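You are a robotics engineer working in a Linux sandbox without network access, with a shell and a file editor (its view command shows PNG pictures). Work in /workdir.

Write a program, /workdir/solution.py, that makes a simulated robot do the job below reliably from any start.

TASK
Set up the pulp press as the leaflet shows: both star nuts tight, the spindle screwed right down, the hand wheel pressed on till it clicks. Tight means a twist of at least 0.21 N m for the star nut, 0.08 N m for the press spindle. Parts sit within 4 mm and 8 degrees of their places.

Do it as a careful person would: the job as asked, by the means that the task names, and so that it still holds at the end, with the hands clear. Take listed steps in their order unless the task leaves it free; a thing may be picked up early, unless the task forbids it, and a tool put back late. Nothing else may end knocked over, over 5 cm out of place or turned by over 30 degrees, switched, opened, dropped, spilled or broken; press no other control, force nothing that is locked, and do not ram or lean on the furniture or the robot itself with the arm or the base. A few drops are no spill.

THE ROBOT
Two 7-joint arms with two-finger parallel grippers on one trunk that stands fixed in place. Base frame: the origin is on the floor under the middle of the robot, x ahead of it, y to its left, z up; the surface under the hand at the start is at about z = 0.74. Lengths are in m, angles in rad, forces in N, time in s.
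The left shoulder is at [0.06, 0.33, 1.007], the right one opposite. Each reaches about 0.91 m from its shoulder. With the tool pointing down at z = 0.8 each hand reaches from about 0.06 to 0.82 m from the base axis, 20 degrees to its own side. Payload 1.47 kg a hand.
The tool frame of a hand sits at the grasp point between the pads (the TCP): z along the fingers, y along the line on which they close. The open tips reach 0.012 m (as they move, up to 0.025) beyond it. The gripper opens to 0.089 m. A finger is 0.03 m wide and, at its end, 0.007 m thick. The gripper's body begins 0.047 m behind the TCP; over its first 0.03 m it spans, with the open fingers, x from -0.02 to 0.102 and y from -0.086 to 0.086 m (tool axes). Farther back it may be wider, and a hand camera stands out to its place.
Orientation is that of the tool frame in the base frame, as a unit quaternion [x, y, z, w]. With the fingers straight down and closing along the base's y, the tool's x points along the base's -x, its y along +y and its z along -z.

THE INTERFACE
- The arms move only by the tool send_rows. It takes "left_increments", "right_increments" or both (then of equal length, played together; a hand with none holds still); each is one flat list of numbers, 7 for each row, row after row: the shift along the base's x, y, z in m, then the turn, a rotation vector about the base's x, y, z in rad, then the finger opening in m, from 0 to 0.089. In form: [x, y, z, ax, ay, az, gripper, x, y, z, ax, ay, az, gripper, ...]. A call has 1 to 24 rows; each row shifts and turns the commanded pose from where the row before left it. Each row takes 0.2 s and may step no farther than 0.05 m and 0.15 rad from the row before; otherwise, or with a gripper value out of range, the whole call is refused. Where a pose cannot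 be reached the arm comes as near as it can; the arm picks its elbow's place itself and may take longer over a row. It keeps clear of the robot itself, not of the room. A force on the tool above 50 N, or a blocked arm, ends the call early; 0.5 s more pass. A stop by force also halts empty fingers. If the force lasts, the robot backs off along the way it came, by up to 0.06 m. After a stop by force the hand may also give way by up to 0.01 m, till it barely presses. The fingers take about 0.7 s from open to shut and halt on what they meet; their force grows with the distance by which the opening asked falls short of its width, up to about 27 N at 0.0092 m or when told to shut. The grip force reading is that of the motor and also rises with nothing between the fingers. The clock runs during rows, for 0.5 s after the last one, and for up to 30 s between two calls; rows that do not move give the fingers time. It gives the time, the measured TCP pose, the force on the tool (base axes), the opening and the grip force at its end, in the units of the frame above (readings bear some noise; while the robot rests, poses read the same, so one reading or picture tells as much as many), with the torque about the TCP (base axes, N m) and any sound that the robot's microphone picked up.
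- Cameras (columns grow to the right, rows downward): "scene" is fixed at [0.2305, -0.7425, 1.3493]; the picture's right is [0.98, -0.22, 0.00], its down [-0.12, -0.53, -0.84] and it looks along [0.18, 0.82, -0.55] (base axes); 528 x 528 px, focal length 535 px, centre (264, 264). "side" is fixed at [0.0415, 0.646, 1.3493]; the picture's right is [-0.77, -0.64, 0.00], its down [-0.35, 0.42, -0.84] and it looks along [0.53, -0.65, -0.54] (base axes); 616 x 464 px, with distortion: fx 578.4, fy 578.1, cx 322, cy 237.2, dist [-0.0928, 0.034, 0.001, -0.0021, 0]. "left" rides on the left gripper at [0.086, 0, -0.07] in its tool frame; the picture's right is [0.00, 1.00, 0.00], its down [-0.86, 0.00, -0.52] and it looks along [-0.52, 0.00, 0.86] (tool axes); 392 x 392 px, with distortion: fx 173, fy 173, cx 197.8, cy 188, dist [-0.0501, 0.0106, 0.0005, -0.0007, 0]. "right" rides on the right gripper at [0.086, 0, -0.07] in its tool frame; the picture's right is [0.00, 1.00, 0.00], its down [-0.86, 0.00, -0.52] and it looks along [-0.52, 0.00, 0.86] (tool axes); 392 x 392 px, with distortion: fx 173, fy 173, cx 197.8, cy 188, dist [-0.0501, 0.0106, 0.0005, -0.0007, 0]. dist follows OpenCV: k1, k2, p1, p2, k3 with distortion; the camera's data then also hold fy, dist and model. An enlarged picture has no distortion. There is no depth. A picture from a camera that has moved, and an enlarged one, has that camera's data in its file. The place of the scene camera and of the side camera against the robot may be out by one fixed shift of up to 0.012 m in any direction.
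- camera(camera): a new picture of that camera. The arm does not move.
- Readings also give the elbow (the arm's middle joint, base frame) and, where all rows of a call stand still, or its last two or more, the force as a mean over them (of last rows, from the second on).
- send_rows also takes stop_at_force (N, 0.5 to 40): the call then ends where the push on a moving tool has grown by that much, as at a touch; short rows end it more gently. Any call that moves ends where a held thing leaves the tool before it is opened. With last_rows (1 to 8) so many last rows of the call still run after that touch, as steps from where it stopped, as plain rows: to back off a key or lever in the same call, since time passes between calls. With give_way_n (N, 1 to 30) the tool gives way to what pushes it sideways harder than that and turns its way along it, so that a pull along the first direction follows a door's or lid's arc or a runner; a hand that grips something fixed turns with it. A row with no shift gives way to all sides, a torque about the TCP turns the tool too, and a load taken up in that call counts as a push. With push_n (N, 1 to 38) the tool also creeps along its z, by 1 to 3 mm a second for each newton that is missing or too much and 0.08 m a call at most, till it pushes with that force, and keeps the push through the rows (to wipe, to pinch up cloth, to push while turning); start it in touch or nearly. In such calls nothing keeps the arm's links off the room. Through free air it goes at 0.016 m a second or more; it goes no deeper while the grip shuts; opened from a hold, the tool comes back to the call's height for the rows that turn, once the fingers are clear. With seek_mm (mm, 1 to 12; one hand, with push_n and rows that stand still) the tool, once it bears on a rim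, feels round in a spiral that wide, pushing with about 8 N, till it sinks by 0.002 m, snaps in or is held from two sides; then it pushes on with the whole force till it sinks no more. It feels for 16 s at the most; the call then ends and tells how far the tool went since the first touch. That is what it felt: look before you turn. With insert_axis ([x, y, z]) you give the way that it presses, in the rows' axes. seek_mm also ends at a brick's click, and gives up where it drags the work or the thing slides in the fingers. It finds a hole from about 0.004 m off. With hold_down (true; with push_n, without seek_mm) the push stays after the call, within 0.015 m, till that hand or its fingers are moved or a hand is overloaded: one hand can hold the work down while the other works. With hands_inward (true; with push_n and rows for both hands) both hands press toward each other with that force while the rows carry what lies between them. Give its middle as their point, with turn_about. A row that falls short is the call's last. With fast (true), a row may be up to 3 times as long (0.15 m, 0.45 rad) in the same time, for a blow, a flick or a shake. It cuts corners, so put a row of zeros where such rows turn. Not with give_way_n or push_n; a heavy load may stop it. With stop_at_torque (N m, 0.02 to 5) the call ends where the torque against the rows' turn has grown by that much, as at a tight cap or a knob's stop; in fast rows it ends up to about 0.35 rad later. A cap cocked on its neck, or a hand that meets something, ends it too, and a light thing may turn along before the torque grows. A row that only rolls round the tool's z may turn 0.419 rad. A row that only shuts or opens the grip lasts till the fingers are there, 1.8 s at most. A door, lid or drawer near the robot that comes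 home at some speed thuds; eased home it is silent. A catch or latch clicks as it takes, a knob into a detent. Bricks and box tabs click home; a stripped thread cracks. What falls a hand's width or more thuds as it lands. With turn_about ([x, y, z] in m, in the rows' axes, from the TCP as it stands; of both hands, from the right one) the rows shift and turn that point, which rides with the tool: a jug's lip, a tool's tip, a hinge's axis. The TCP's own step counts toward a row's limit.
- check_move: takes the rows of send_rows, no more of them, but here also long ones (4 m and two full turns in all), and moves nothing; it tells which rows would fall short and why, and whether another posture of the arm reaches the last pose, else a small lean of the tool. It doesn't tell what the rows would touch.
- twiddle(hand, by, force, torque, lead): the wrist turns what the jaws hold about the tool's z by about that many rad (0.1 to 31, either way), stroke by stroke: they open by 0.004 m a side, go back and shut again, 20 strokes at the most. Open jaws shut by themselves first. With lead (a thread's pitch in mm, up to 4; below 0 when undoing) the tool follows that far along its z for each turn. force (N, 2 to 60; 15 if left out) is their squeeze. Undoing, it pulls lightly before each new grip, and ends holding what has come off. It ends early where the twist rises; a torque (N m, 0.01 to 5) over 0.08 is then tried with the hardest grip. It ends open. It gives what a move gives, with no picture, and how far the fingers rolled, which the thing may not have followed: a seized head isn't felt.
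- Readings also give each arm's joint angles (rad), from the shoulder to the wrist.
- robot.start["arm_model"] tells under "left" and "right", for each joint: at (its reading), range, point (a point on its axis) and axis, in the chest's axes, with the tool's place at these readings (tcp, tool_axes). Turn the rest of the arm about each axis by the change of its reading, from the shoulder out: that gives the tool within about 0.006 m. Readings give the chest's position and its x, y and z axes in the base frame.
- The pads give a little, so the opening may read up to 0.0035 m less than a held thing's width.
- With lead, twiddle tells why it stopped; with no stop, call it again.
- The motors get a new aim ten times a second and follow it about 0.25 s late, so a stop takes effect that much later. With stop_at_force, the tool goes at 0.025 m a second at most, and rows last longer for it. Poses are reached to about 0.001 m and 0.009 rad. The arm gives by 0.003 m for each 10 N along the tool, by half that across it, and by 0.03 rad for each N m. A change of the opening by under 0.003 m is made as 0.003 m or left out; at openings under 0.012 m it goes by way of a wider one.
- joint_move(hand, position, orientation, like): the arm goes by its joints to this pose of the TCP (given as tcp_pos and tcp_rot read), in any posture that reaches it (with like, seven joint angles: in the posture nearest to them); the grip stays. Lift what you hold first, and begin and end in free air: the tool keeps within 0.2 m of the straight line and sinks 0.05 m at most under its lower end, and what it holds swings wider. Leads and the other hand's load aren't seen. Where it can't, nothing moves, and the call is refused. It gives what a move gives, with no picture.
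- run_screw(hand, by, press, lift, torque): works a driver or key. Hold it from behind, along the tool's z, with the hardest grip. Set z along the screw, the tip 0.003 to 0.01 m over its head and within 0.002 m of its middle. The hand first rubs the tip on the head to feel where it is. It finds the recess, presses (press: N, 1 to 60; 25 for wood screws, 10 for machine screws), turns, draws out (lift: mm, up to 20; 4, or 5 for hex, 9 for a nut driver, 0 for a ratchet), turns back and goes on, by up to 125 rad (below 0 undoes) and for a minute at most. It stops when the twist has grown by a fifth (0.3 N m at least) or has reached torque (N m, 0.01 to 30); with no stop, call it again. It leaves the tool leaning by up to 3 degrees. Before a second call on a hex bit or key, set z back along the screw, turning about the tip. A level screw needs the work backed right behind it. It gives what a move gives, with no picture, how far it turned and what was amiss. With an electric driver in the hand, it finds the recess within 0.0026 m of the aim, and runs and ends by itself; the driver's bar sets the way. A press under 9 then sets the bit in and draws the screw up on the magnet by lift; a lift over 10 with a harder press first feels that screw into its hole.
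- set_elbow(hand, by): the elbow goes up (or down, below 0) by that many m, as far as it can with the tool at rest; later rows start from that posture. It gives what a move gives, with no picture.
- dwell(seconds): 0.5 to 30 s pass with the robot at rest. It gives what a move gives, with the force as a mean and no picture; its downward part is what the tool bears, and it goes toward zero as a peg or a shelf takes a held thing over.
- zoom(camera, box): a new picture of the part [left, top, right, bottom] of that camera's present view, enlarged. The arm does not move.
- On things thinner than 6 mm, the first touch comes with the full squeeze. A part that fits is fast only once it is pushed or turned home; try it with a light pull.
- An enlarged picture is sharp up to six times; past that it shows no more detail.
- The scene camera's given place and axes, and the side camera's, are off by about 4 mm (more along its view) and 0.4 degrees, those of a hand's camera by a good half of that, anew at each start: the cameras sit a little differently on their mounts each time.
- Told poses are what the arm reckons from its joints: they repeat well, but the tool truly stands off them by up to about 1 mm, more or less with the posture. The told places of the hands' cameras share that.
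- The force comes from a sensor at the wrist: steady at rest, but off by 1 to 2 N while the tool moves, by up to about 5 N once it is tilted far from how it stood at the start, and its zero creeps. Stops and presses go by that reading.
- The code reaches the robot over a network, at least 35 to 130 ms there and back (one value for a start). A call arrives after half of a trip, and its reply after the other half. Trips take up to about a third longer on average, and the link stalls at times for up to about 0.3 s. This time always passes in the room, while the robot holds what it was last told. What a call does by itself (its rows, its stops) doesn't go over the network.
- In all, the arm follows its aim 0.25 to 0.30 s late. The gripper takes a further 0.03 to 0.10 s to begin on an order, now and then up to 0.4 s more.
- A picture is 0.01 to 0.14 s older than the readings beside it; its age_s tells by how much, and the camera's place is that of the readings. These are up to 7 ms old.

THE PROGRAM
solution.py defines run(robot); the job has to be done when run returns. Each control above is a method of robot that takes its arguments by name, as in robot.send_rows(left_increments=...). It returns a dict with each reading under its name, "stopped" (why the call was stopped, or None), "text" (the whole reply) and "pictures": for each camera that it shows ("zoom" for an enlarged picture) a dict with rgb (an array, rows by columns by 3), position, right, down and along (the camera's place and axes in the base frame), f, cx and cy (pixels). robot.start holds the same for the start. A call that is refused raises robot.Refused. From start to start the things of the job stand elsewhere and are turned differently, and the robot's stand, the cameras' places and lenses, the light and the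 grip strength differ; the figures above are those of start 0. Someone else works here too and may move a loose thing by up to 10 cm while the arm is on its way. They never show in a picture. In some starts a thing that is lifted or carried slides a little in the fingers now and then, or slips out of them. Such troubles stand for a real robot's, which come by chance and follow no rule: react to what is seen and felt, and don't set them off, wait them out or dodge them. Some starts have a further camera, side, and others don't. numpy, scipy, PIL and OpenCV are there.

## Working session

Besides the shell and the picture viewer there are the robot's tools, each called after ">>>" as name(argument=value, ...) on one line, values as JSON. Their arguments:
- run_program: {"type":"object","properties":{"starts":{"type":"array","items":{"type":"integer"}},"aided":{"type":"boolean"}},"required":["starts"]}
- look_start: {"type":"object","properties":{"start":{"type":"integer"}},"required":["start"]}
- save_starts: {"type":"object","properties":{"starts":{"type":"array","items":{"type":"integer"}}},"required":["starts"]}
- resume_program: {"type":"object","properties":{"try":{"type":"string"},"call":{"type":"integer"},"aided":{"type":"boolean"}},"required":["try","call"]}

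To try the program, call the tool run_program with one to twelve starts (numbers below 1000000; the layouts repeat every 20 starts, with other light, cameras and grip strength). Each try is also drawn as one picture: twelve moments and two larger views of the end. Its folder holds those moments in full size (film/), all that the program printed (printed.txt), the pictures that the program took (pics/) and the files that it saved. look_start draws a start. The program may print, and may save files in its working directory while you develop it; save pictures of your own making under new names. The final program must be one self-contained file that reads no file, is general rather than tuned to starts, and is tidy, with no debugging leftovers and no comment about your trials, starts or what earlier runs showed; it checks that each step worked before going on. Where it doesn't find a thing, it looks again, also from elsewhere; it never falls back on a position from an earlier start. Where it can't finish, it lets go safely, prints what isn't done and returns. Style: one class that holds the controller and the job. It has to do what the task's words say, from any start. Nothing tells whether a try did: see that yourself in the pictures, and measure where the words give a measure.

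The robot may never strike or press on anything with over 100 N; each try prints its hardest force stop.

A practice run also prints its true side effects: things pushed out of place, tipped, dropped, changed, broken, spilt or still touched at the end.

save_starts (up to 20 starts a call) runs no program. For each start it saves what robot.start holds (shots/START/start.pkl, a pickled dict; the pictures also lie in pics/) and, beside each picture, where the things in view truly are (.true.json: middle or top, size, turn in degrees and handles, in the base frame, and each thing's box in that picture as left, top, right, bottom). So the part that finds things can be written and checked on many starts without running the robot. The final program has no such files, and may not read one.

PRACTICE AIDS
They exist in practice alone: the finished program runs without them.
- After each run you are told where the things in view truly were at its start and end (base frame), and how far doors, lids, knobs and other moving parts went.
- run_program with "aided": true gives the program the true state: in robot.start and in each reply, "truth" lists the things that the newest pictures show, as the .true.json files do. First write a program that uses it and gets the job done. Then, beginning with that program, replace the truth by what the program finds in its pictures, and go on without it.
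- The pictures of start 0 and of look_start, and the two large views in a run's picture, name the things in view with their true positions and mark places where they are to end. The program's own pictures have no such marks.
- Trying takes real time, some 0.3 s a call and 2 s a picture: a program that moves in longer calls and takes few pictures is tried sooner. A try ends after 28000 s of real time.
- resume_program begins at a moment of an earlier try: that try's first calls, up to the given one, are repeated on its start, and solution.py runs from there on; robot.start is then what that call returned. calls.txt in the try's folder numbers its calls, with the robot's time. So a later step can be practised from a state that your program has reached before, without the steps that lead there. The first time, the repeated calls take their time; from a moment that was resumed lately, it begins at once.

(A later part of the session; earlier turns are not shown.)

>>> run_program(starts=[100,101,102,103,104,105,106,107])

```text
start 100: the program ran to its end; ended at 1228 s after 768 calls; force stops 0; side effects: none; picture: runs/034_start100/film.png
truly, at the start (base frame, m): press stand middle [0.484, 0.02, 0.824], turned -90.0 degrees; catch cup middle [0.387, 0.249, 0.76], turned -96.0 degrees; spouted pan middle [0.645, 0.209, 0.752], turned -96.0 degrees; pulp basket middle [0.501, 0.242, 0.77], turned -85.0 degrees; pressing plate middle [0.361, 0.164, 0.755], turned -86.0 degrees; press column middle [0.61, -0.128, 0.793], turned -90.0 degrees; press column middle [0.55, -0.128, 0.793], turned -90.0 degrees; press beam middle [0.347, -0.065, 0.749], turned 92.0 degrees; star nut middle [0.425, -0.11, 0.749], turned 92.0 degrees; star nut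 middle [0.353, -0.228, 0.749], turned -113.0 degrees; press spindle middle [0.486, -0.166, 0.755], turned -119.0 degrees; hand wheel middle [0.475, -0.265, 0.748], turned 28.0 degrees; kale shot bottle middle [0.43, -0.345, 0.78], turned -95.0 degrees; ginger shot bottle middle [0.51, -0.345, 0.78], turned -85.0 degrees; peg board middle [0.55, -0.128, 0.76], turned -90.0 degrees; carrot shot bottle middle [0.43, -0.42, 0.78], turned -100.0 degrees
truly, at the end (base frame, m): press stand middle [0.485, 0.02, 0.824], turned -90.0 degrees; catch cup middle [0.428, 0.02, 0.765], turned 51.0 degrees; spouted pan middle [0.5, 0.019, 0.802], turned -89.0 degrees; pulp basket middle [0.514, 0.019, 0.824], turned 80.0 degrees; pressing plate middle [0.513, 0.019, 0.849], turned 64.0 degrees; press column middle [0.514, 0.093, 0.833], turned -68.0 degrees; press column middle [0.513, -0.053, 0.833], turned 47.0 degrees; press beam middle [0.514, 0.02, 0.885], turned -90.0 degrees; star nut middle [0.514, -0.053, 0.901], turned 160.0 degrees; star nut middle [0.513, 0.093, 0.901], turned 67.0 degrees; press spindle middle [0.514, 0.02, 0.898], turned -56.0 degrees; hand wheel middle [0.514, 0.02, 0.927], turned 58.0 degrees; carrot shot bottle middle [0.43, -0.42, 0.78], turned -100.0 degrees; kale shot bottle middle [0.43, -0.345, 0.78], turned -95.0 degrees; pear shot bottle middle [0.51, -0.42, 0.78], turned -90.0 degrees; ginger shot bottle middle [0.51, -0.345, 0.78], turned -85.0 degrees
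cup: the cup does not sit in the fingers as it should
beam: the beam does not sit in the fingers as it should
The press is set up.

start 101: the program ran to its end; ended at 1286 s after 777 calls; force stops 0; side effects: none; picture: runs/034_start101/film.png
truly, at the start (base frame, m): press stand middle [0.436, 0.072, 0.824], turned -90.0 degrees; catch cup middle [0.259, 0.295, 0.76], turned -167.0 degrees; spouted pan middle [0.525, 0.266, 0.752], turned 33.0 degrees; pulp basket middle [0.356, 0.277, 0.77], turned -82.0 degrees; pressing plate middle [0.249, 0.204, 0.755], turned -72.0 degrees; press column middle [0.554, -0.069, 0.793], turned -72.0 degrees; press column middle [0.497, -0.088, 0.793], turned -72.0 degrees; press beam middle [0.261, 0.028, 0.749], turned -100.0 degrees; star nut middle [0.342, -0.117, 0.749], turned 87.0 degrees; star nut middle [0.263, -0.103, 0.749], turned 96.0 degrees; press spindle middle [0.424, -0.034, 0.752], turned 75.0 degrees; hand wheel middle [0.452, -0.217, 0.748], turned -29.0 degrees; kale shot bottle middle [0.33, -0.295, 0.78], turned -95.0 degrees; ginger shot bottle middle [0.41, -0.295, 0.78], turned -85.0 degrees; peg board middle [0.497, -0.088, 0.76], turned -72.0 degrees; beet shot bottle middle [0.49, -0.295, 0.78], turned -75.0 degrees
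truly, at the end (base frame, m): press stand middle [0.436, 0.072, 0.824], turned -90.0 degrees; catch cup middle [0.378, 0.071, 0.765], turned 27.0 degrees; spouted pan middle [0.451, 0.072, 0.802], turned -90.0 degrees; pulp basket middle [0.466, 0.071, 0.824], turned 85.0 degrees; pressing plate middle [0.466, 0.072, 0.849], turned -101.0 degrees; press column middle [0.465, -0.002, 0.833], turned -23.0 degrees; press column middle [0.465, 0.144, 0.833], turned 109.0 degrees; press beam middle [0.466, 0.072, 0.885], turned -90.0 degrees; star nut middle [0.465, 0.145, 0.901], turned -58.0 degrees; star nut middle [0.465, -0.001, 0.901], turned 38.0 degrees; press spindle middle [0.466, 0.072, 0.898], turned -55.0 degrees; hand wheel middle [0.466, 0.072, 0.927], turned 117.0 degrees; carrot shot bottle middle [0.33, -0.37, 0.78], turned -100.0 degrees; kale shot bottle middle [0.33, -0.295, 0.78], turned -95.0 degrees; pear shot bottle middle [0.41, -0.37, 0.78], turned -90.0 degrees; shot rack middle [0.42, -0.53, 0.757], turned -90.0 degrees
basket: the left hand did not get there (stopped in row 4 (left hand): the held thing left the tool; the commanded pose is now the measured one)
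basket: the left hand did not get there (stopped in row 5 (left hand): the held thing left the tool; the commanded pose is now the measured one)
wheel: the right hand did not get there (stopped in row 16 (right hand): the held thing left the tool; the commanded pose is now the measured one)
The press is set up.

start 102: the program ran to its end; ended at 1035 s after 670 calls; force stops 0; side effects: none; picture: runs/034_start102/film.png
truly, at the start (base frame, m): press stand middle [0.438, 0.065, 0.824], turned -84.0 degrees; catch cup middle [0.24, 0.311, 0.76], turned -101.0 degrees; spouted pan middle [0.604, 0.292, 0.752], turned 101.0 degrees; pulp basket middle [0.381, 0.275, 0.77], turned -99.0 degrees; pressing plate middle [0.246, 0.194, 0.755], turned -96.0 degrees; press column middle [0.55, -0.112, 0.793], turned -102.0 degrees; press column middle [0.492, -0.099, 0.793], turned -102.0 degrees; press beam middle [0.267, 0.05, 0.749], turned -65.0 degrees; star nut middle [0.316, -0.115, 0.749], turned -161.0 degrees; star nut middle [0.262, -0.103, 0.749], turned 83.0 degrees; press spindle middle [0.433, -0.087, 0.783], turned 78.0 degrees; hand wheel middle [0.348, -0.219, 0.748], turned 6.0 degrees; peg board middle [0.492, -0.099, 0.76], turned -102.0 degrees; ginger shot bottle middle [0.41, -0.295, 0.78], turned -85.0 degrees; beet shot bottle middle [0.49, -0.295, 0.78], turned -75.0 degrees; kale shot bottle middle [0.33, -0.295, 0.78], turned -95.0 degrees
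truly, at the end (base frame, m): press stand middle [0.438, 0.066, 0.824], turned -84.0 degrees; catch cup middle [0.381, 0.059, 0.765], turned 130.0 degrees; spouted pan middle [0.453, 0.067, 0.802], turned -83.0 degrees; pulp basket middle [0.467, 0.069, 0.824], turned 163.0 degrees; pressing plate middle [0.466, 0.07, 0.849], turned -149.0 degrees; press column middle [0.46, 0.141, 0.833], turned 37.0 degrees; press column middle [0.475, -0.004, 0.833], turned 38.0 degrees; press beam middle [0.468, 0.068, 0.885], turned -84.0 degrees; star nut middle [0.475, -0.004, 0.901], turned -48.0 degrees; star nut middle [0.46, 0.141, 0.901], turned -18.0 degrees; press spindle middle [0.468, 0.068, 0.898], turned -103.0 degrees; hand wheel middle [0.468, 0.068, 0.927], turned 57.0 degrees; carrot shot bottle middle [0.33, -0.37, 0.78], turned -100.0 degrees; kale shot bottle middle [0.33, -0.295, 0.78], turned -95.0 degrees; pear shot bottle middle [0.41, -0.37, 0.78], turned -90.0 degrees; shot rack middle [0.42, -0.53, 0.757], turned -90.0 degrees
The press is set up.

start 103: the program ran to its end; ended at 1090 s after 672 calls; force stops 0; side effects: none; picture: runs/034_start103/film.png
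truly, at the start (base frame, m): press stand middle [0.534, 0.04, 0.824], turned 21.0 degrees; catch cup middle [0.313, 0.241, 0.76], turned -88.0 degrees; spouted pan middle [0.589, 0.258, 0.752], turned 117.0 degrees; pulp basket middle [0.42, 0.252, 0.77], turned -128.0 degrees; pressing plate middle [0.302, 0.154, 0.755], turned -86.0 degrees; press column middle [0.542, -0.119, 0.793], turned -78.0 degrees; press column middle [0.484, -0.131, 0.793], turned -78.0 degrees; press beam middle [0.285, -0.001, 0.749], turned -97.0 degrees; star nut middle [0.349, 0.079, 0.749], turned -56.0 degrees; star nut middle [0.354, -0.104, 0.749], turned 113.0 degrees; press spindle middle [0.425, -0.144, 0.783], turned 102.0 degrees; hand wheel middle [0.432, -0.242, 0.748], turned 62.0 degrees; peg board middle [0.484, -0.131, 0.76], turned -78.0 degrees; kale shot bottle middle [0.38, -0.345, 0.78], turned -95.0 degrees; ginger shot bottle middle [0.46, -0.345, 0.78], turned -85.0 degrees; beet shot bottle middle [0.54, -0.345, 0.78], turned -75.0 degrees
truly, at the end (base frame, m): press stand middle [0.534, 0.04, 0.824], turned 21.0 degrees; catch cup middle [0.556, -0.013, 0.765], turned -157.0 degrees; spouted pan middle [0.529, 0.053, 0.802], turned 20.0 degrees; pulp basket middle [0.524, 0.068, 0.824], turned 72.0 degrees; pressing plate middle [0.524, 0.068, 0.849], turned 131.0 degrees; press column middle [0.592, 0.094, 0.833], turned -27.0 degrees; press column middle [0.455, 0.042, 0.833], turned -117.0 degrees; press beam middle [0.524, 0.067, 0.885], turned 21.0 degrees; star nut middle [0.592, 0.094, 0.901], turned -92.0 degrees; star nut middle [0.455, 0.041, 0.901], turned -38.0 degrees; press spindle middle [0.524, 0.067, 0.898], turned -73.0 degrees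; hand wheel middle [0.524, 0.067, 0.927], turned -67.0 degrees; carrot shot bottle middle [0.38, -0.42, 0.78], turned -100.0 degrees; kale shot bottle middle [0.38, -0.345, 0.78], turned -95.0 degrees; pear shot bottle middle [0.46, -0.42, 0.78], turned -90.0 degrees; ginger shot bottle middle [0.46, -0.345, 0.78], turned -85.0 degrees
The press is set up.

start 104: the program ran to its end; ended at 1095 s after 700 calls; force stops 0; side effects: none; picture: runs/034_start104/film.png
truly, at the start (base frame, m): press stand middle [0.497, 0.005, 0.824], turned 178.0 degrees; catch cup middle [0.282, 0.26, 0.76], turned -84.0 degrees; spouted pan middle [0.577, 0.202, 0.752], turned 170.0 degrees; pulp basket middle [0.434, 0.187, 0.77], turned -59.0 degrees; pressing plate middle [0.319, 0.159, 0.755], turned -84.0 degrees; press column middle [0.592, -0.195, 0.793], turned -99.0 degrees; press column middle [0.532, -0.185, 0.793], turned -99.0 degrees; press beam middle [0.301, -0.035, 0.749], turned -82.0 degrees; star nut middle [0.401, -0.165, 0.749], turned -133.0 degrees; star nut middle [0.334, -0.179, 0.749], turned 67.0 degrees; press spindle middle [0.473, -0.175, 0.783], turned 81.0 degrees; hand wheel middle [0.323, -0.262, 0.748], turned 45.0 degrees; kale shot bottle middle [0.38, -0.345, 0.78], turned -95.0 degrees; ginger shot bottle middle [0.46, -0.345, 0.78], turned -85.0 degrees; peg board middle [0.532, -0.185, 0.76], turned -99.0 degrees; carrot shot bottle middle [0.38, -0.42, 0.78], turned -100.0 degrees
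truly, at the end (base frame, m): press stand middle [0.497, 0.005, 0.824], turned 178.0 degrees; catch cup middle [0.499, 0.063, 0.765], turned 19.0 degrees; spouted pan middle [0.497, -0.01, 0.802], turned 178.0 degrees; pulp basket middle [0.496, -0.025, 0.824], turned -100.0 degrees; pressing plate middle [0.497, -0.025, 0.849], turned 170.0 degrees; press column middle [0.422, -0.022, 0.833], turned 102.0 degrees; press column middle [0.569, -0.028, 0.833], turned 77.0 degrees; press beam middle [0.496, -0.025, 0.885], turned -2.0 degrees; star nut middle [0.423, -0.022, 0.901], turned 31.0 degrees; star nut middle [0.569, -0.027, 0.901], turned 160.0 degrees; press spindle middle [0.496, -0.025, 0.898], turned 108.0 degrees; hand wheel middle [0.496, -0.025, 0.927], turned -32.0 degrees; carrot shot bottle middle [0.38, -0.42, 0.78], turned -100.0 degrees; kale shot bottle middle [0.38, -0.345, 0.78], turned -95.0 degrees; pear shot bottle middle [0.46, -0.42, 0.78], turned -90.0 degrees; ginger shot bottle middle [0.46, -0.345, 0.78], turned -85.0 degrees
basket: the left hand does not hold the part
The press is set up.

start 105: the program ran to its end; ended at 1178 s after 755 calls; force stops 0; side effects: none; picture: runs/034_start105/film.png
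truly, at the start (base frame, m): press stand middle [0.432, 0.012, 0.824], turned 79.0 degrees; catch cup middle [0.307, 0.251, 0.76], turned 9.0 degrees; spouted pan middle [0.613, -0.003, 0.752], turned -174.0 degrees; pulp basket middle [0.566, 0.197, 0.77], turned -135.0 degrees; pressing plate middle [0.406, 0.196, 0.755], turned 105.0 degrees; press column middle [0.575, -0.145, 0.793], turned -90.0 degrees; press column middle [0.515, -0.145, 0.793], turned -90.0 degrees; press beam middle [0.281, -0.006, 0.749], turned -78.0 degrees; star nut middle [0.313, -0.136, 0.749], turned 104.0 degrees; star nut middle [0.392, -0.283, 0.749], turned -38.0 degrees; press spindle middle [0.403, -0.088, 0.752], turned -80.0 degrees; hand wheel middle [0.478, -0.232, 0.748], turned 18.0 degrees; peg board middle [0.515, -0.145, 0.76], turned -90.0 degrees; ginger shot bottle middle [0.46, -0.345, 0.78], turned -85.0 degrees; kale shot bottle middle [0.38, -0.345, 0.78], turned -95.0 degrees; beet shot bottle middle [0.54, -0.345, 0.78], turned -75.0 degrees
truly, at the end (base frame, m): press stand middle [0.432, 0.013, 0.824], turned 79.0 degrees; catch cup middle [0.488, 0.001, 0.765], turned 14.0 degrees; spouted pan middle [0.419, 0.016, 0.802], turned 80.0 degrees; pulp basket middle [0.405, 0.018, 0.824], turned -162.0 degrees; pressing plate middle [0.405, 0.017, 0.849], turned 18.0 degrees; press column middle [0.39, -0.053, 0.833], turned -41.0 degrees; press column middle [0.417, 0.089, 0.833], turned -11.0 degrees; press beam middle [0.404, 0.018, 0.885], turned -101.0 degrees; star nut middle [0.389, -0.054, 0.901], turned -131.0 degrees; star nut middle [0.417, 0.09, 0.901], turned -69.0 degrees; press spindle middle [0.404, 0.018, 0.898], turned 136.0 degrees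; hand wheel middle [0.404, 0.018, 0.927], turned 7.0 degrees; carrot shot bottle middle [0.38, -0.42, 0.78], turned -100.0 degrees; kale shot bottle middle [0.38, -0.345, 0.78], turned -95.0 degrees; pear shot bottle middle [0.46, -0.42, 0.78], turned -90.0 degrees; ginger shot bottle middle [0.46, -0.345, 0.78], turned -85.0 degrees
beam: the beam does not sit in the fingers as it should
beam: the beam does not sit in the fingers as it should
The press is set up.

start 106: the program ran to its end; ended at 1719 s after 1022 calls; force stops 0; side effects: none; picture: runs/034_start106/film.png
truly, at the start (base frame, m): press stand middle [0.686, 0.025, 0.824], turned -160.0 degrees; catch cup middle [0.465, 0.265, 0.76], turned -98.0 degrees; spouted pan middle [0.744, 0.235, 0.752], turned 61.0 degrees; pulp basket middle [0.574, 0.25, 0.77], turned -106.0 degrees; pressing plate middle [0.507, 0.082, 0.755], turned -88.0 degrees; press column middle [0.742, -0.164, 0.793], turned -76.0 degrees; press column middle [0.684, -0.178, 0.793], turned -76.0 degrees; press beam middle [0.422, -0.023, 0.749], turned -97.0 degrees; star nut middle [0.532, -0.145, 0.749], turned 112.0 degrees; star nut middle [0.471, -0.203, 0.749], turned 156.0 degrees; press spindle middle [0.61, -0.212, 0.762], turned 64.0 degrees; hand wheel middle [0.55, -0.225, 0.748], turned 90.0 degrees; kale shot bottle middle [0.53, -0.345, 0.78], turned -95.0 degrees; ginger shot bottle middle [0.61, -0.345, 0.78], turned -85.0 degrees; peg board middle [0.684, -0.178, 0.76], turned -76.0 degrees; carrot shot bottle middle [0.53, -0.42, 0.78], turned -100.0 degrees
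truly, at the end (base frame, m): press stand middle [0.686, 0.025, 0.824], turned -160.0 degrees; catch cup middle [0.667, 0.079, 0.765], turned 57.0 degrees; spouted pan middle [0.692, 0.012, 0.802], turned -161.0 degrees; pulp basket middle [0.697, -0.002, 0.824], turned 140.0 degrees; pressing plate middle [0.698, -0.002, 0.849], turned -142.0 degrees; press column middle [0.765, 0.023, 0.833], turned -70.0 degrees; press column middle [0.628, -0.027, 0.833], turned -56.0 degrees; press beam middle [0.697, -0.002, 0.885], turned 20.0 degrees; star nut middle [0.628, -0.027, 0.901], turned 178.0 degrees; star nut middle [0.765, 0.023, 0.901], turned -139.0 degrees; press spindle middle [0.697, -0.002, 0.898], turned -170.0 degrees; hand wheel middle [0.697, -0.002, 0.927], turned 63.0 degrees; carrot shot bottle middle [0.53, -0.42, 0.78], turned -100.0 degrees; kale shot bottle middle [0.53, -0.345, 0.78], turned -95.0 degrees
pan: the left hand did not get there (stopped in row 11 (left hand): the force on the tool changed by as much as was asked; the commanded pose now lies on the row's line, as far along as the tool got)
The press is set up.

start 107: the program ran to its end; ended at 1129 s after 694 calls; force stops 0; side effects: none; picture: runs/034_start107/film.png
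truly, at the start (base frame, m): press stand middle [0.551, 0.079, 0.824], turned -91.0 degrees; catch cup middle [0.371, 0.306, 0.76], turned -124.0 degrees; spouted pan middle [0.611, 0.279, 0.752], turned 84.0 degrees; pulp basket middle [0.474, 0.254, 0.77], turned -93.0 degrees; pressing plate middle [0.358, 0.2, 0.755], turned -88.0 degrees; press column middle [0.645, -0.14, 0.793], turned -108.0 degrees; press column middle [0.589, -0.121, 0.793], turned -108.0 degrees; press beam middle [0.346, 0.055, 0.749], turned -98.0 degrees; star nut middle [0.454, -0.1, 0.749], turned 165.0 degrees; star nut middle [0.351, -0.113, 0.749], turned 70.0 degrees; press spindle middle [0.555, -0.049, 0.752], turned 86.0 degrees; hand wheel middle [0.392, -0.208, 0.748], turned 23.0 degrees; kale shot bottle middle [0.43, -0.295, 0.78], turned -95.0 degrees; ginger shot bottle middle [0.51, -0.295, 0.78], turned -85.0 degrees; carrot shot bottle middle [0.43, -0.37, 0.78], turned -100.0 degrees; beet shot bottle middle [0.59, -0.295, 0.78], turned -75.0 degrees
truly, at the end (base frame, m): press stand middle [0.551, 0.079, 0.824], turned -92.0 degrees; catch cup middle [0.493, 0.08, 0.765], turned -65.0 degrees; spouted pan middle [0.566, 0.079, 0.802], turned -93.0 degrees; pulp basket middle [0.58, 0.078, 0.824], turned 101.0 degrees; pressing plate middle [0.58, 0.078, 0.849], turned 136.0 degrees; press column middle [0.582, 0.151, 0.833], turned -66.0 degrees; press column middle [0.578, 0.005, 0.833], turned -140.0 degrees; press beam middle [0.58, 0.078, 0.885], turned 88.0 degrees; star nut middle [0.578, 0.005, 0.901], turned -114.0 degrees; star nut middle [0.582, 0.151, 0.901], turned -57.0 degrees; press spindle middle [0.58, 0.078, 0.898], turned -125.0 degrees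; hand wheel middle [0.58, 0.078, 0.927], turned -144.0 degrees; carrot shot bottle middle [0.43, -0.37, 0.78], turned -100.0 degrees; kale shot bottle middle [0.43, -0.295, 0.78], turned -95.0 degrees; shot rack middle [0.52, -0.53, 0.757], turned -90.0 degrees; ginger shot bottle middle [0.51, -0.295, 0.78], turned -85.0 degrees
The press is set up.
```

View /workdir/runs/034_start101/film.png

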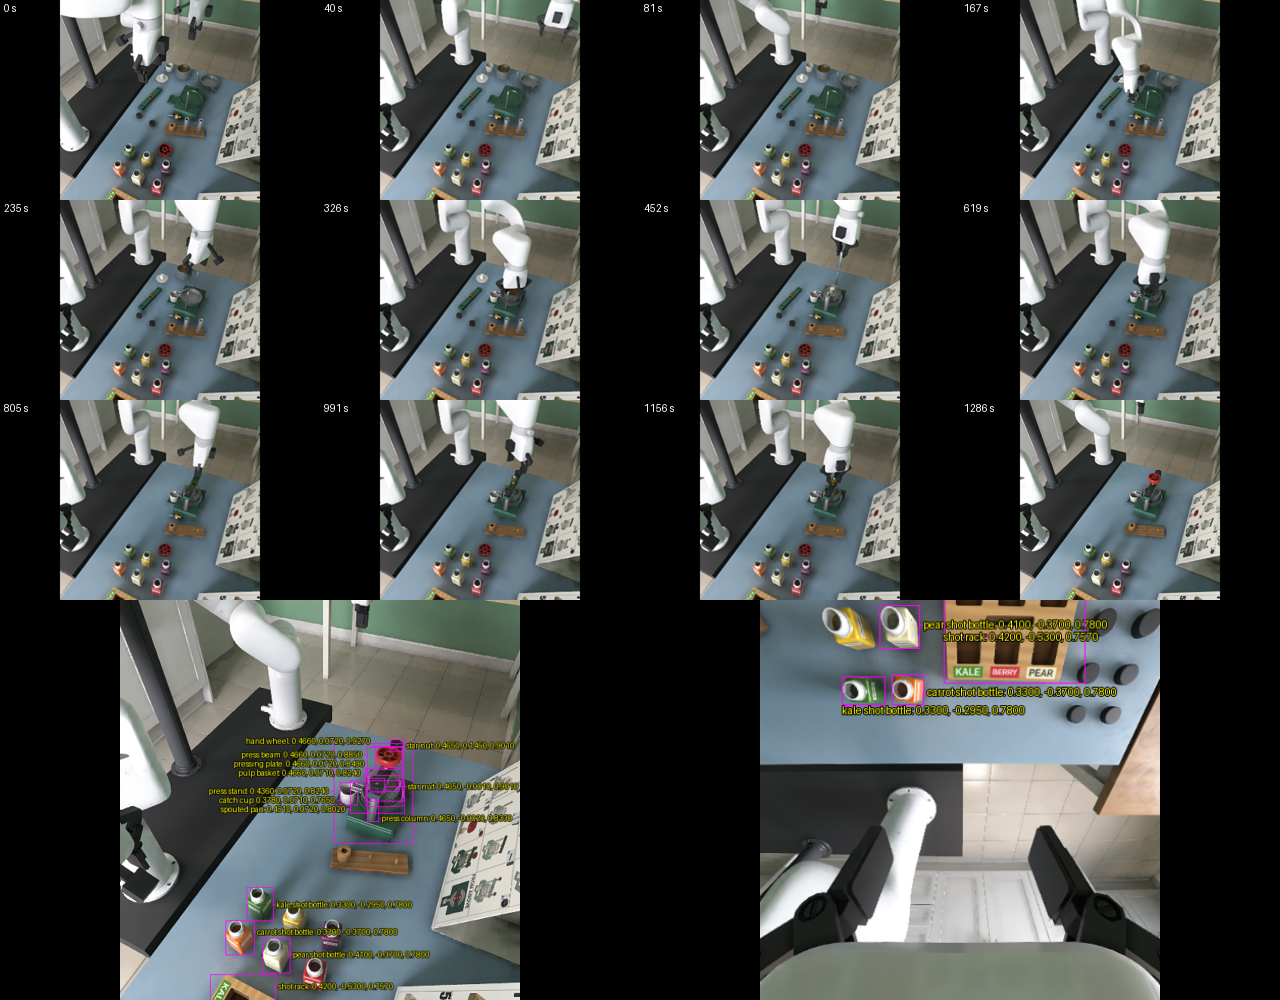

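```bash
cd /workdir && md5sum solution.py && ls runs/034_start101 && grep -c . runs/034_start101/calls.txt && tail -30 runs/034_start101/calls.txt | cut -c1-220
```

```text
7f2f1e414825153f2017af6534afe631  solution.py
calls.txt
film
film.png
pics
printed.txt
solution.py
777
748 1242.1 s send_rows
749 1242.3 s zoom
750 1242.4 s zoom
751 1243.7 s send_rows
752 1245.2 s send_rows
753 1246.1 s send_rows
754 1248.7 s send_rows
755 1249.8 s send_rows
756 1251.7 s send_rows
757 1253.0 s send_rows
758 1253.8 s send_rows
759 1254.0 s zoom
760 1254.9 s send_rows
761 1258.4 s joint_move
762 1259.9 s send_rows
763 1260.8 s send_rows
764 1260.9 s zoom
765 1262.1 s send_rows
766 1265.2 s joint_move
767 1268.6 s joint_move
768 1270.0 s send_rows
769 1270.9 s send_rows
770 1271.8 s send_rows
771 1273.1 s send_rows
772 1274.0 s send_rows
773 1279.5 s send_rows
774 1280.8 s send_rows
775 1281.9 s send_rows
776 1282.8 s send_rows
777 1286.1 s joint_move
```

>>> run_program(starts=[108,109,110,111,112,113,114,117])

```text
start 108: the program ran to its end; ended at 1221 s after 768 calls; force stops 0; side effects: none; picture: runs/035_start108/film.png
truly, at the start (base frame, m): press stand middle [0.517, 0.023, 0.824], turned -101.0 degrees; catch cup middle [0.303, 0.252, 0.76], turned -141.0 degrees; spouted pan middle [0.579, 0.228, 0.752], turned 175.0 degrees; pulp basket middle [0.405, 0.237, 0.77], turned -89.0 degrees; pressing plate middle [0.285, 0.161, 0.755], turned 96.0 degrees; press column middle [0.605, -0.162, 0.793], turned -101.0 degrees; press column middle [0.546, -0.151, 0.793], turned -101.0 degrees; press beam middle [0.301, -0.032, 0.749], turned -104.0 degrees; star nut middle [0.406, -0.115, 0.749], turned 89.0 degrees; star nut middle [0.407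, -0.289, 0.749], turned 101.0 degrees; press spindle middle [0.508, -0.108, 0.755], turned 67.0 degrees; hand wheel middle [0.36, -0.223, 0.748], turned -91.0 degrees; kale shot bottle middle [0.38, -0.345, 0.78], turned -95.0 degrees; ginger shot bottle middle [0.46, -0.345, 0.78], turned -85.0 degrees; peg board middle [0.546, -0.151, 0.76], turned -101.0 degrees; beet shot bottle middle [0.54, -0.345, 0.78], turned -75.0 degrees
truly, at the end (base frame, m): press stand middle [0.517, 0.023, 0.824], turned -101.0 degrees; catch cup middle [0.462, 0.034, 0.765], turned -108.0 degrees; spouted pan middle [0.531, 0.02, 0.802], turned -99.0 degrees; pulp basket middle [0.546, 0.017, 0.824], turned 80.0 degrees; pressing plate middle [0.545, 0.016, 0.849], turned -20.0 degrees; press column middle [0.532, -0.055, 0.833], turned -144.0 degrees; press column middle [0.56, 0.088, 0.833], turned -130.0 degrees; press beam middle [0.545, 0.017, 0.885], turned -101.0 degrees; star nut middle [0.531, -0.054, 0.901], turned 146.0 degrees; star nut middle [0.56, 0.089, 0.901], turned -130.0 degrees; press spindle middle [0.545, 0.017, 0.898], turned -89.0 degrees; hand wheel middle [0.546, 0.017, 0.927], turned 153.0 degrees; carrot shot bottle middle [0.38, -0.42, 0.78], turned -100.0 degrees; kale shot bottle middle [0.38, -0.345, 0.78], turned -95.0 degrees; pear shot bottle middle [0.46, -0.42, 0.78], turned -90.0 degrees; ginger shot bottle middle [0.46, -0.345, 0.78], turned -85.0 degrees
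pan: the pan does not sit as it should
pan: the pan does not sit as it should
The press is set up.

start 109: the program ran to its end; ended at 1051 s after 686 calls; force stops 0; side effects: none; picture: runs/035_start109/film.png
truly, at the start (base frame, m): press stand middle [0.54, 0.017, 0.824], turned -87.0 degrees; catch cup middle [0.369, 0.266, 0.76], turned 6.0 degrees; spouted pan middle [0.626, 0.211, 0.752], turned -176.0 degrees; pulp basket middle [0.453, 0.195, 0.77], turned -95.0 degrees; pressing plate middle [0.352, 0.169, 0.755], turned -97.0 degrees; press column middle [0.669, -0.196, 0.793], turned -112.0 degrees; press column middle [0.613, -0.174, 0.793], turned -112.0 degrees; press beam middle [0.33, -0.078, 0.749], turned -92.0 degrees; star nut middle [0.401, -0.04, 0.749], turned 120.0 degrees; star nut middle [0.346, -0.212, 0.749], turned -93.0 degrees; press spindle middle [0.558, -0.151, 0.783], turned 68.0 degrees; hand wheel middle [0.461, -0.221, 0.748], turned 16.0 degrees; kale shot bottle middle [0.43, -0.345, 0.78], turned -95.0 degrees; ginger shot bottle middle [0.51, -0.345, 0.78], turned -85.0 degrees; peg board middle [0.613, -0.174, 0.76], turned -112.0 degrees; carrot shot bottle middle [0.43, -0.42, 0.78], turned -100.0 degrees
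truly, at the end (base frame, m): press stand middle [0.54, 0.017, 0.824], turned -87.0 degrees; catch cup middle [0.483, 0.015, 0.765], turned 7.0 degrees; spouted pan middle [0.555, 0.019, 0.802], turned -88.0 degrees; pulp basket middle [0.569, 0.019, 0.824], turned 105.0 degrees; pressing plate middle [0.57, 0.018, 0.849], turned 57.0 degrees; press column middle [0.573, -0.054, 0.833], turned -125.0 degrees; press column middle [0.566, 0.092, 0.833], turned -45.0 degrees; press beam middle [0.569, 0.019, 0.885], turned -87.0 degrees; star nut middle [0.565, 0.091, 0.901], turned 160.0 degrees; star nut middle [0.572, -0.054, 0.901], turned 6.0 degrees; press spindle middle [0.569, 0.019, 0.898], turned 115.0 degrees; hand wheel middle [0.569, 0.019, 0.927], turned 100.0 degrees; carrot shot bottle middle [0.43, -0.42, 0.78], turned -100.0 degrees; kale shot bottle middle [0.43, -0.345, 0.78], turned -95.0 degrees; pear shot bottle middle [0.51, -0.42, 0.78], turned -90.0 degrees; ginger shot bottle middle [0.51, -0.345, 0.78], turned -85.0 degrees
wheel: the right hand did not get there (stopped in row 5 (right hand): the held thing left the tool; the commanded pose is now the measured one)
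The press is set up.

start 110: the program ran to its end; ended at 1063 s after 687 calls; force stops 0; side effects: none; picture: runs/035_start110/film.png
truly, at the start (base frame, m): press stand middle [0.436, 0.043, 0.824], turned 8.0 degrees; catch cup middle [0.591, 0.115, 0.76], turned 89.0 degrees; spouted pan middle [0.472, 0.235, 0.752], turned -169.0 degrees; pulp basket middle [0.355, 0.22, 0.77], turned -90.0 degrees; pressing plate middle [0.245, 0.149, 0.755], turned 176.0 degrees; press column middle [0.525, -0.145, 0.793], turned -90.0 degrees; press column middle [0.465, -0.145, 0.793], turned -90.0 degrees; press beam middle [0.238, -0.024, 0.749], turned -77.0 degrees; star nut middle [0.329, -0.112, 0.749], turned -177.0 degrees; star nut middle [0.321, -0.194, 0.749], turned 162.0 degrees; press spindle middle [0.5, -0.077, 0.752], turned 59.0 degrees; hand wheel middle [0.463, -0.259, 0.748], turned 100.0 degrees; peg board middle [0.465, -0.145, 0.76], turned -90.0 degrees; ginger shot bottle middle [0.41, -0.345, 0.78], turned -85.0 degrees; beet shot bottle middle [0.49, -0.345, 0.78], turned -75.0 degrees; kale shot bottle middle [0.33, -0.345, 0.78], turned -95.0 degrees
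truly, at the end (base frame, m): press stand middle [0.436, 0.044, 0.824], turned 8.0 degrees; catch cup middle [0.445, -0.013, 0.765], turned 37.0 degrees; spouted pan middle [0.433, 0.058, 0.802], turned 7.0 degrees; pulp basket middle [0.432, 0.072, 0.824], turned -37.0 degrees; pressing plate middle [0.432, 0.072, 0.849], turned -176.0 degrees; press column middle [0.359, 0.063, 0.833], turned -15.0 degrees; press column middle [0.504, 0.082, 0.833], turned -39.0 degrees; press beam middle [0.432, 0.072, 0.885], turned 7.0 degrees; star nut middle [0.36, 0.063, 0.901], turned -166.0 degrees; star nut middle [0.504, 0.082, 0.901], turned 102.0 degrees; press spindle middle [0.432, 0.072, 0.898], turned -66.0 degrees; hand wheel middle [0.432, 0.072, 0.927], turned 78.0 degrees; carrot shot bottle middle [0.33, -0.42, 0.78], turned -100.0 degrees; kale shot bottle middle [0.33, -0.345, 0.78], turned -95.0 degrees; pear shot bottle middle [0.41, -0.42, 0.78], turned -90.0 degrees; ginger shot bottle middle [0.41, -0.345, 0.78], turned -85.0 degrees
The press is set up.

start 111: the program ran to its end; ended at 1189 s after 728 calls; force stops 0; side effects: none; picture: runs/035_start111/film.png
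truly, at the start (base frame, m): press stand middle [0.453, -0.08, 0.824], turned -90.0 degrees; catch cup middle [0.284, 0.097, 0.76], turned -14.0 degrees; spouted pan middle [0.559, 0.115, 0.752], turned 32.0 degrees; pulp basket middle [0.411, 0.088, 0.77], turned -90.0 degrees; pressing plate middle [0.608, -0.05, 0.755], turned 114.0 degrees; press column middle [0.611, -0.246, 0.793], turned -91.0 degrees; press column middle [0.551, -0.245, 0.793], turned -91.0 degrees; press beam middle [0.304, -0.04, 0.749], turned 104.0 degrees; star nut middle [0.368, -0.231, 0.749], turned 77.0 degrees; star nut middle [0.291, -0.256, 0.749], turned -79.0 degrees; press spindle middle [0.529, -0.194, 0.752], turned 80.0 degrees; hand wheel middle [0.387, -0.318, 0.748], turned -173.0 degrees; kale shot bottle middle [0.38, -0.445, 0.78], turned -95.0 degrees; ginger shot bottle middle [0.46, -0.445, 0.78], turned -85.0 degrees; peg board middle [0.551, -0.245, 0.76], turned -91.0 degrees; beet shot bottle middle [0.54, -0.445, 0.78], turned -75.0 degrees
truly, at the end (base frame, m): press stand middle [0.453, -0.08, 0.824], turned -90.0 degrees; catch cup middle [0.395, -0.08, 0.765], turned 144.0 degrees; spouted pan middle [0.468, -0.081, 0.802], turned -88.0 degrees; pulp basket middle [0.483, -0.08, 0.824], turned -30.0 degrees; pressing plate middle [0.484, -0.08, 0.849], turned -6.0 degrees; press column middle [0.482, -0.007, 0.833], turned -105.0 degrees; press column middle [0.482, -0.153, 0.833], turned -166.0 degrees; press beam middle [0.483, -0.08, 0.885], turned -90.0 degrees; star nut middle [0.482, -0.153, 0.901], turned 98.0 degrees; star nut middle [0.482, -0.007, 0.901], turned -52.0 degrees; press spindle middle [0.483, -0.08, 0.898], turned -122.0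 degrees; hand wheel middle [0.483, -0.08, 0.927], turned 113.0 degrees; kale shot bottle middle [0.38, -0.445, 0.78], turned -95.0 degrees; carrot shot bottle middle [0.38, -0.52, 0.78], turned -100.0 degrees; ginger shot bottle middle [0.46, -0.445, 0.78], turned -85.0 degrees; pear shot bottle middle [0.46, -0.52, 0.78], turned -90.0 degrees
cup: the left hand does not hold the part
The press is set up.

start 112: the program ran to its end; ended at 1265 s after 754 calls; force stops 0; side effects: none; picture: runs/035_start112/film.png
truly, at the start (base frame, m): press stand middle [0.408, -0.005, 0.824], turned -90.0 degrees; catch cup middle [0.235, 0.256, 0.76], turned -92.0 degrees; spouted pan middle [0.541, 0.188, 0.752], turned -50.0 degrees; pulp basket middle [0.355, 0.22, 0.77], turned -90.0 degrees; pressing plate middle [0.25, 0.16, 0.755], turned -93.0 degrees; press column middle [0.546, -0.176, 0.793], turned -99.0 degrees; press column middle [0.487, -0.167, 0.793], turned -99.0 degrees; press beam middle [0.249, -0.002, 0.749], turned -87.0 degrees; star nut middle [0.312, -0.16, 0.749], turned 96.0 degrees; star nut middle [0.341, -0.264, 0.749], turned 67.0 degrees; press spindle middle [0.395, -0.192, 0.753], turned -125.0 degrees; hand wheel middle [0.232, -0.252, 0.748], turned 87.0 degrees; ginger shot bottle middle [0.41, -0.345, 0.78], turned -85.0 degrees; kale shot bottle middle [0.33, -0.345, 0.78], turned -95.0 degrees; beet shot bottle middle [0.49, -0.345, 0.78], turned -75.0 degrees; pear shot bottle middle [0.41, -0.42, 0.78], turned -90.0 degrees
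truly, at the end (base frame, m): press stand middle [0.408, -0.006, 0.824], turned -90.0 degrees; catch cup middle [0.351, -0.006, 0.765], turned 149.0 degrees; spouted pan middle [0.423, -0.006, 0.802], turned -91.0 degrees; pulp basket middle [0.438, -0.006, 0.824], turned 102.0 degrees; pressing plate middle [0.439, -0.006, 0.849], turned -170.0 degrees; press column middle [0.438, -0.079, 0.833], turned -127.0 degrees; press column middle [0.437, 0.067, 0.833], turned 106.0 degrees; press beam middle [0.437, -0.005, 0.885], turned -90.0 degrees; star nut middle [0.437, 0.067, 0.901], turned 126.0 degrees; star nut middle [0.437, -0.079, 0.901], turned 39.0 degrees; press spindle middle [0.437, -0.005, 0.898], turned -3.0 degrees; hand wheel middle [0.437, -0.005, 0.927], turned 12.0 degrees; carrot shot bottle middle [0.33, -0.42, 0.78], turned -100.0 degrees; kale shot bottle middle [0.33, -0.345, 0.78], turned -95.0 degrees; pear shot bottle middle [0.41, -0.42, 0.78], turned -90.0 degrees; ginger shot bottle middle [0.41, -0.345, 0.78], turned -85.0 degrees
basket: the left hand did not get there (stopped in row 9 (left hand): the force on the tool changed by as much as was asked; the commanded pose now lies on the row's line, as far along as the tool got)
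basket: the left hand did not get there (stopped in row 2 (left hand): the held thing left the tool; the commanded pose is now the measured one)
The press is set up.

start 113: the program ran to its end; ended at 1243 s after 761 calls; force stops 0; side effects: none; picture: runs/035_start113/film.png
truly, at the start (base frame, m): press stand middle [0.441, -0.034, 0.824], turned -90.0 degrees; catch cup middle [0.31, 0.206, 0.76], turned -67.0 degrees; spouted pan middle [0.564, 0.168, 0.752], turned 155.0 degrees; pulp basket middle [0.632, -0.013, 0.77], turned -86.0 degrees; pressing plate middle [0.289, 0.097, 0.755], turned -89.0 degrees; press column middle [0.578, -0.206, 0.793], turned -84.0 degrees; press column middle [0.518, -0.212, 0.793], turned -84.0 degrees; press beam middle [0.287, -0.102, 0.749], turned -92.0 degrees; star nut middle [0.348, -0.18, 0.749], turned -170.0 degrees; star nut middle [0.301, -0.244, 0.749], turned -145.0 degrees; press spindle middle [0.473, -0.154, 0.752], turned 116.0 degrees; hand wheel middle [0.407, -0.31, 0.748], turned 68.0 degrees; kale shot bottle middle [0.38, -0.395, 0.78], turned -95.0 degrees; ginger shot bottle middle [0.46, -0.395, 0.78], turned -85.0 degrees; peg board middle [0.518, -0.212, 0.76], turned -84.0 degrees; carrot shot bottle middle [0.38, -0.47, 0.78], turned -100.0 degrees
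truly, at the end (base frame, m): press stand middle [0.441, -0.035, 0.824], turned -90.0 degrees; catch cup middle [0.384, -0.035, 0.765], turned 147.0 degrees; spouted pan middle [0.456, -0.035, 0.802], turned -89.0 degrees; pulp basket middle [0.471, -0.034, 0.824], turned 138.0 degrees; pressing plate middle [0.47, -0.036, 0.849], turned 165.0 degrees; press column middle [0.47, 0.038, 0.833], turned -67.0 degrees; press column middle [0.47, -0.107, 0.833], turned -56.0 degrees; press beam middle [0.47, -0.034, 0.885], turned -90.0 degrees; star nut middle [0.47, -0.107, 0.901], turned 156.0 degrees; star nut middle [0.469, 0.039, 0.901], turned -108.0 degrees; press spindle middle [0.47, -0.034, 0.898], turned 106.0 degrees; hand wheel middle [0.47, -0.034, 0.927], turned 24.0 degrees; carrot shot bottle middle [0.38, -0.47, 0.78], turned -100.0 degrees; kale shot bottle middle [0.38, -0.395, 0.78], turned -95.0 degrees; pear shot bottle middle [0.46, -0.47, 0.78], turned -90.0 degrees; ginger shot bottle middle [0.46, -0.395, 0.78], turned -85.0 degrees
column: the right hand did not get there (stopped in row 5 (right hand): the held thing left the tool; the commanded pose is now the measured one)
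spindle: the left hand did not get there (stopped in row 5 (left hand): the held thing left the tool; the commanded pose is now the measured one)
wheel: the right hand did not get there (stopped in row 5 (right hand): the held thing left the tool; the commanded pose is now the measured one)
The press is set up.

start 114: the program ran to its end; ended at 1119 s after 696 calls; force stops 0; side effects: none; picture: runs/035_start114/film.png
truly, at the start (base frame, m): press stand middle [0.495, 0.104, 0.824], turned -176.0 degrees; catch cup middle [0.278, 0.353, 0.76], turned -92.0 degrees; spouted pan middle [0.574, 0.319, 0.752], turned 104.0 degrees; pulp basket middle [0.427, 0.281, 0.77], turned -111.0 degrees; pressing plate middle [0.3, 0.256, 0.755], turned -89.0 degrees; press column middle [0.616, -0.11, 0.793], turned -110.0 degrees; press column middle [0.56, -0.09, 0.793], turned -110.0 degrees; press beam middle [0.299, 0.096, 0.749], turned -98.0 degrees; star nut middle [0.378, -0.055, 0.749], turned 92.0 degrees; star nut middle [0.277, -0.115, 0.749], turned -26.0 degrees; press spindle middle [0.431, -0.121, 0.752], turned 28.0 degrees; hand wheel middle [0.402, -0.158, 0.748], turned -59.0 degrees; ginger shot bottle middle [0.46, -0.245, 0.78], turned -85.0 degrees; kale shot bottle middle [0.38, -0.245, 0.78], turned -95.0 degrees; beet shot bottle middle [0.54, -0.245, 0.78], turned -75.0 degrees; peg board middle [0.56, -0.09, 0.76], turned -110.0 degrees
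truly, at the end (base frame, m): press stand middle [0.495, 0.104, 0.824], turned -176.0 degrees; catch cup middle [0.491, 0.161, 0.765], turned 32.0 degrees; spouted pan middle [0.496, 0.089, 0.802], turned -178.0 degrees; pulp basket middle [0.497, 0.074, 0.824], turned 102.0 degrees; pressing plate middle [0.496, 0.075, 0.849], turned -41.0 degrees; press column middle [0.57, 0.081, 0.833], turned -94.0 degrees; press column middle [0.424, 0.07, 0.833], turned -91.0 degrees; press beam middle [0.497, 0.075, 0.885], turned -176.0 degrees; star nut middle [0.57, 0.08, 0.901], turned 158.0 degrees; star nut middle [0.424, 0.07, 0.901], turned 57.0 degrees; press spindle middle [0.497, 0.075, 0.898], turned -164.0 degrees; hand wheel middle [0.497, 0.075, 0.927], turned -10.0 degrees; carrot shot bottle middle [0.38, -0.32, 0.78], turned -100.0 degrees; shot rack middle [0.47, -0.48, 0.757], turned -90.0 degrees; kale shot bottle middle [0.38, -0.245, 0.78], turned -95.0 degrees; pear shot bottle middle [0.46, -0.32, 0.78], turned -90.0 degrees
The press is set up.

start 117: the program ran to its end; ended at 1072 s after 670 calls; force stops 0; side effects: none; picture: runs/035_start117/film.png
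truly, at the start (base frame, m): press stand middle [0.447, 0.139, 0.824], turned 21.0 degrees; catch cup middle [0.261, 0.372, 0.76], turned -87.0 degrees; spouted pan middle [0.541, 0.371, 0.752], turned 115.0 degrees; pulp basket middle [0.362, 0.322, 0.77], turned 19.0 degrees; pressing plate middle [0.246, 0.273, 0.755], turned -102.0 degrees; press column middle [0.541, -0.029, 0.793], turned -63.0 degrees; press column middle [0.487, -0.056, 0.793], turned -63.0 degrees; press beam middle [0.247, 0.094, 0.749], turned 106.0 degrees; star nut middle [0.327, -0.08, 0.749], turned 166.0 degrees; star nut middle [0.229, -0.098, 0.749], turned 74.0 degrees; press spindle middle [0.458, -0.092, 0.762], turned 172.0 degrees; hand wheel middle [0.345, -0.164, 0.748], turned 92.0 degrees; peg board middle [0.487, -0.056, 0.76], turned -63.0 degrees; ginger shot bottle middle [0.41, -0.245, 0.78], turned -85.0 degrees; kale shot bottle middle [0.33, -0.245, 0.78], turned -95.0 degrees; beet shot bottle middle [0.49, -0.245, 0.78], turned -75.0 degrees
truly, at the end (base frame, m): press stand middle [0.447, 0.139, 0.824], turned 21.0 degrees; catch cup middle [0.467, 0.086, 0.765], turned 68.0 degrees; spouted pan middle [0.441, 0.153, 0.802], turned 19.0 degrees; pulp basket middle [0.436, 0.166, 0.824], turned 160.0 degrees; pressing plate middle [0.437, 0.168, 0.849], turned -37.0 degrees; press column middle [0.368, 0.14, 0.833], turned 47.0 degrees; press column middle [0.505, 0.191, 0.833], turned 123.0 degrees; press beam middle [0.437, 0.166, 0.885], turned -159.0 degrees; star nut middle [0.368, 0.141, 0.901], turned -153.0 degrees; star nut middle [0.505, 0.192, 0.901], turned 112.0 degrees; press spindle middle [0.437, 0.166, 0.898], turned -111.0 degrees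; hand wheel middle [0.437, 0.166, 0.927], turned 68.0 degrees; carrot shot bottle middle [0.33, -0.32, 0.78], turned -100.0 degrees; shot rack middle [0.42, -0.48, 0.757], turned -90.0 degrees; pear shot bottle middle [0.41, -0.32, 0.78], turned -90.0 degrees; kale shot bottle middle [0.33, -0.245, 0.78], turned -95.0 degrees
The press is set up.
```

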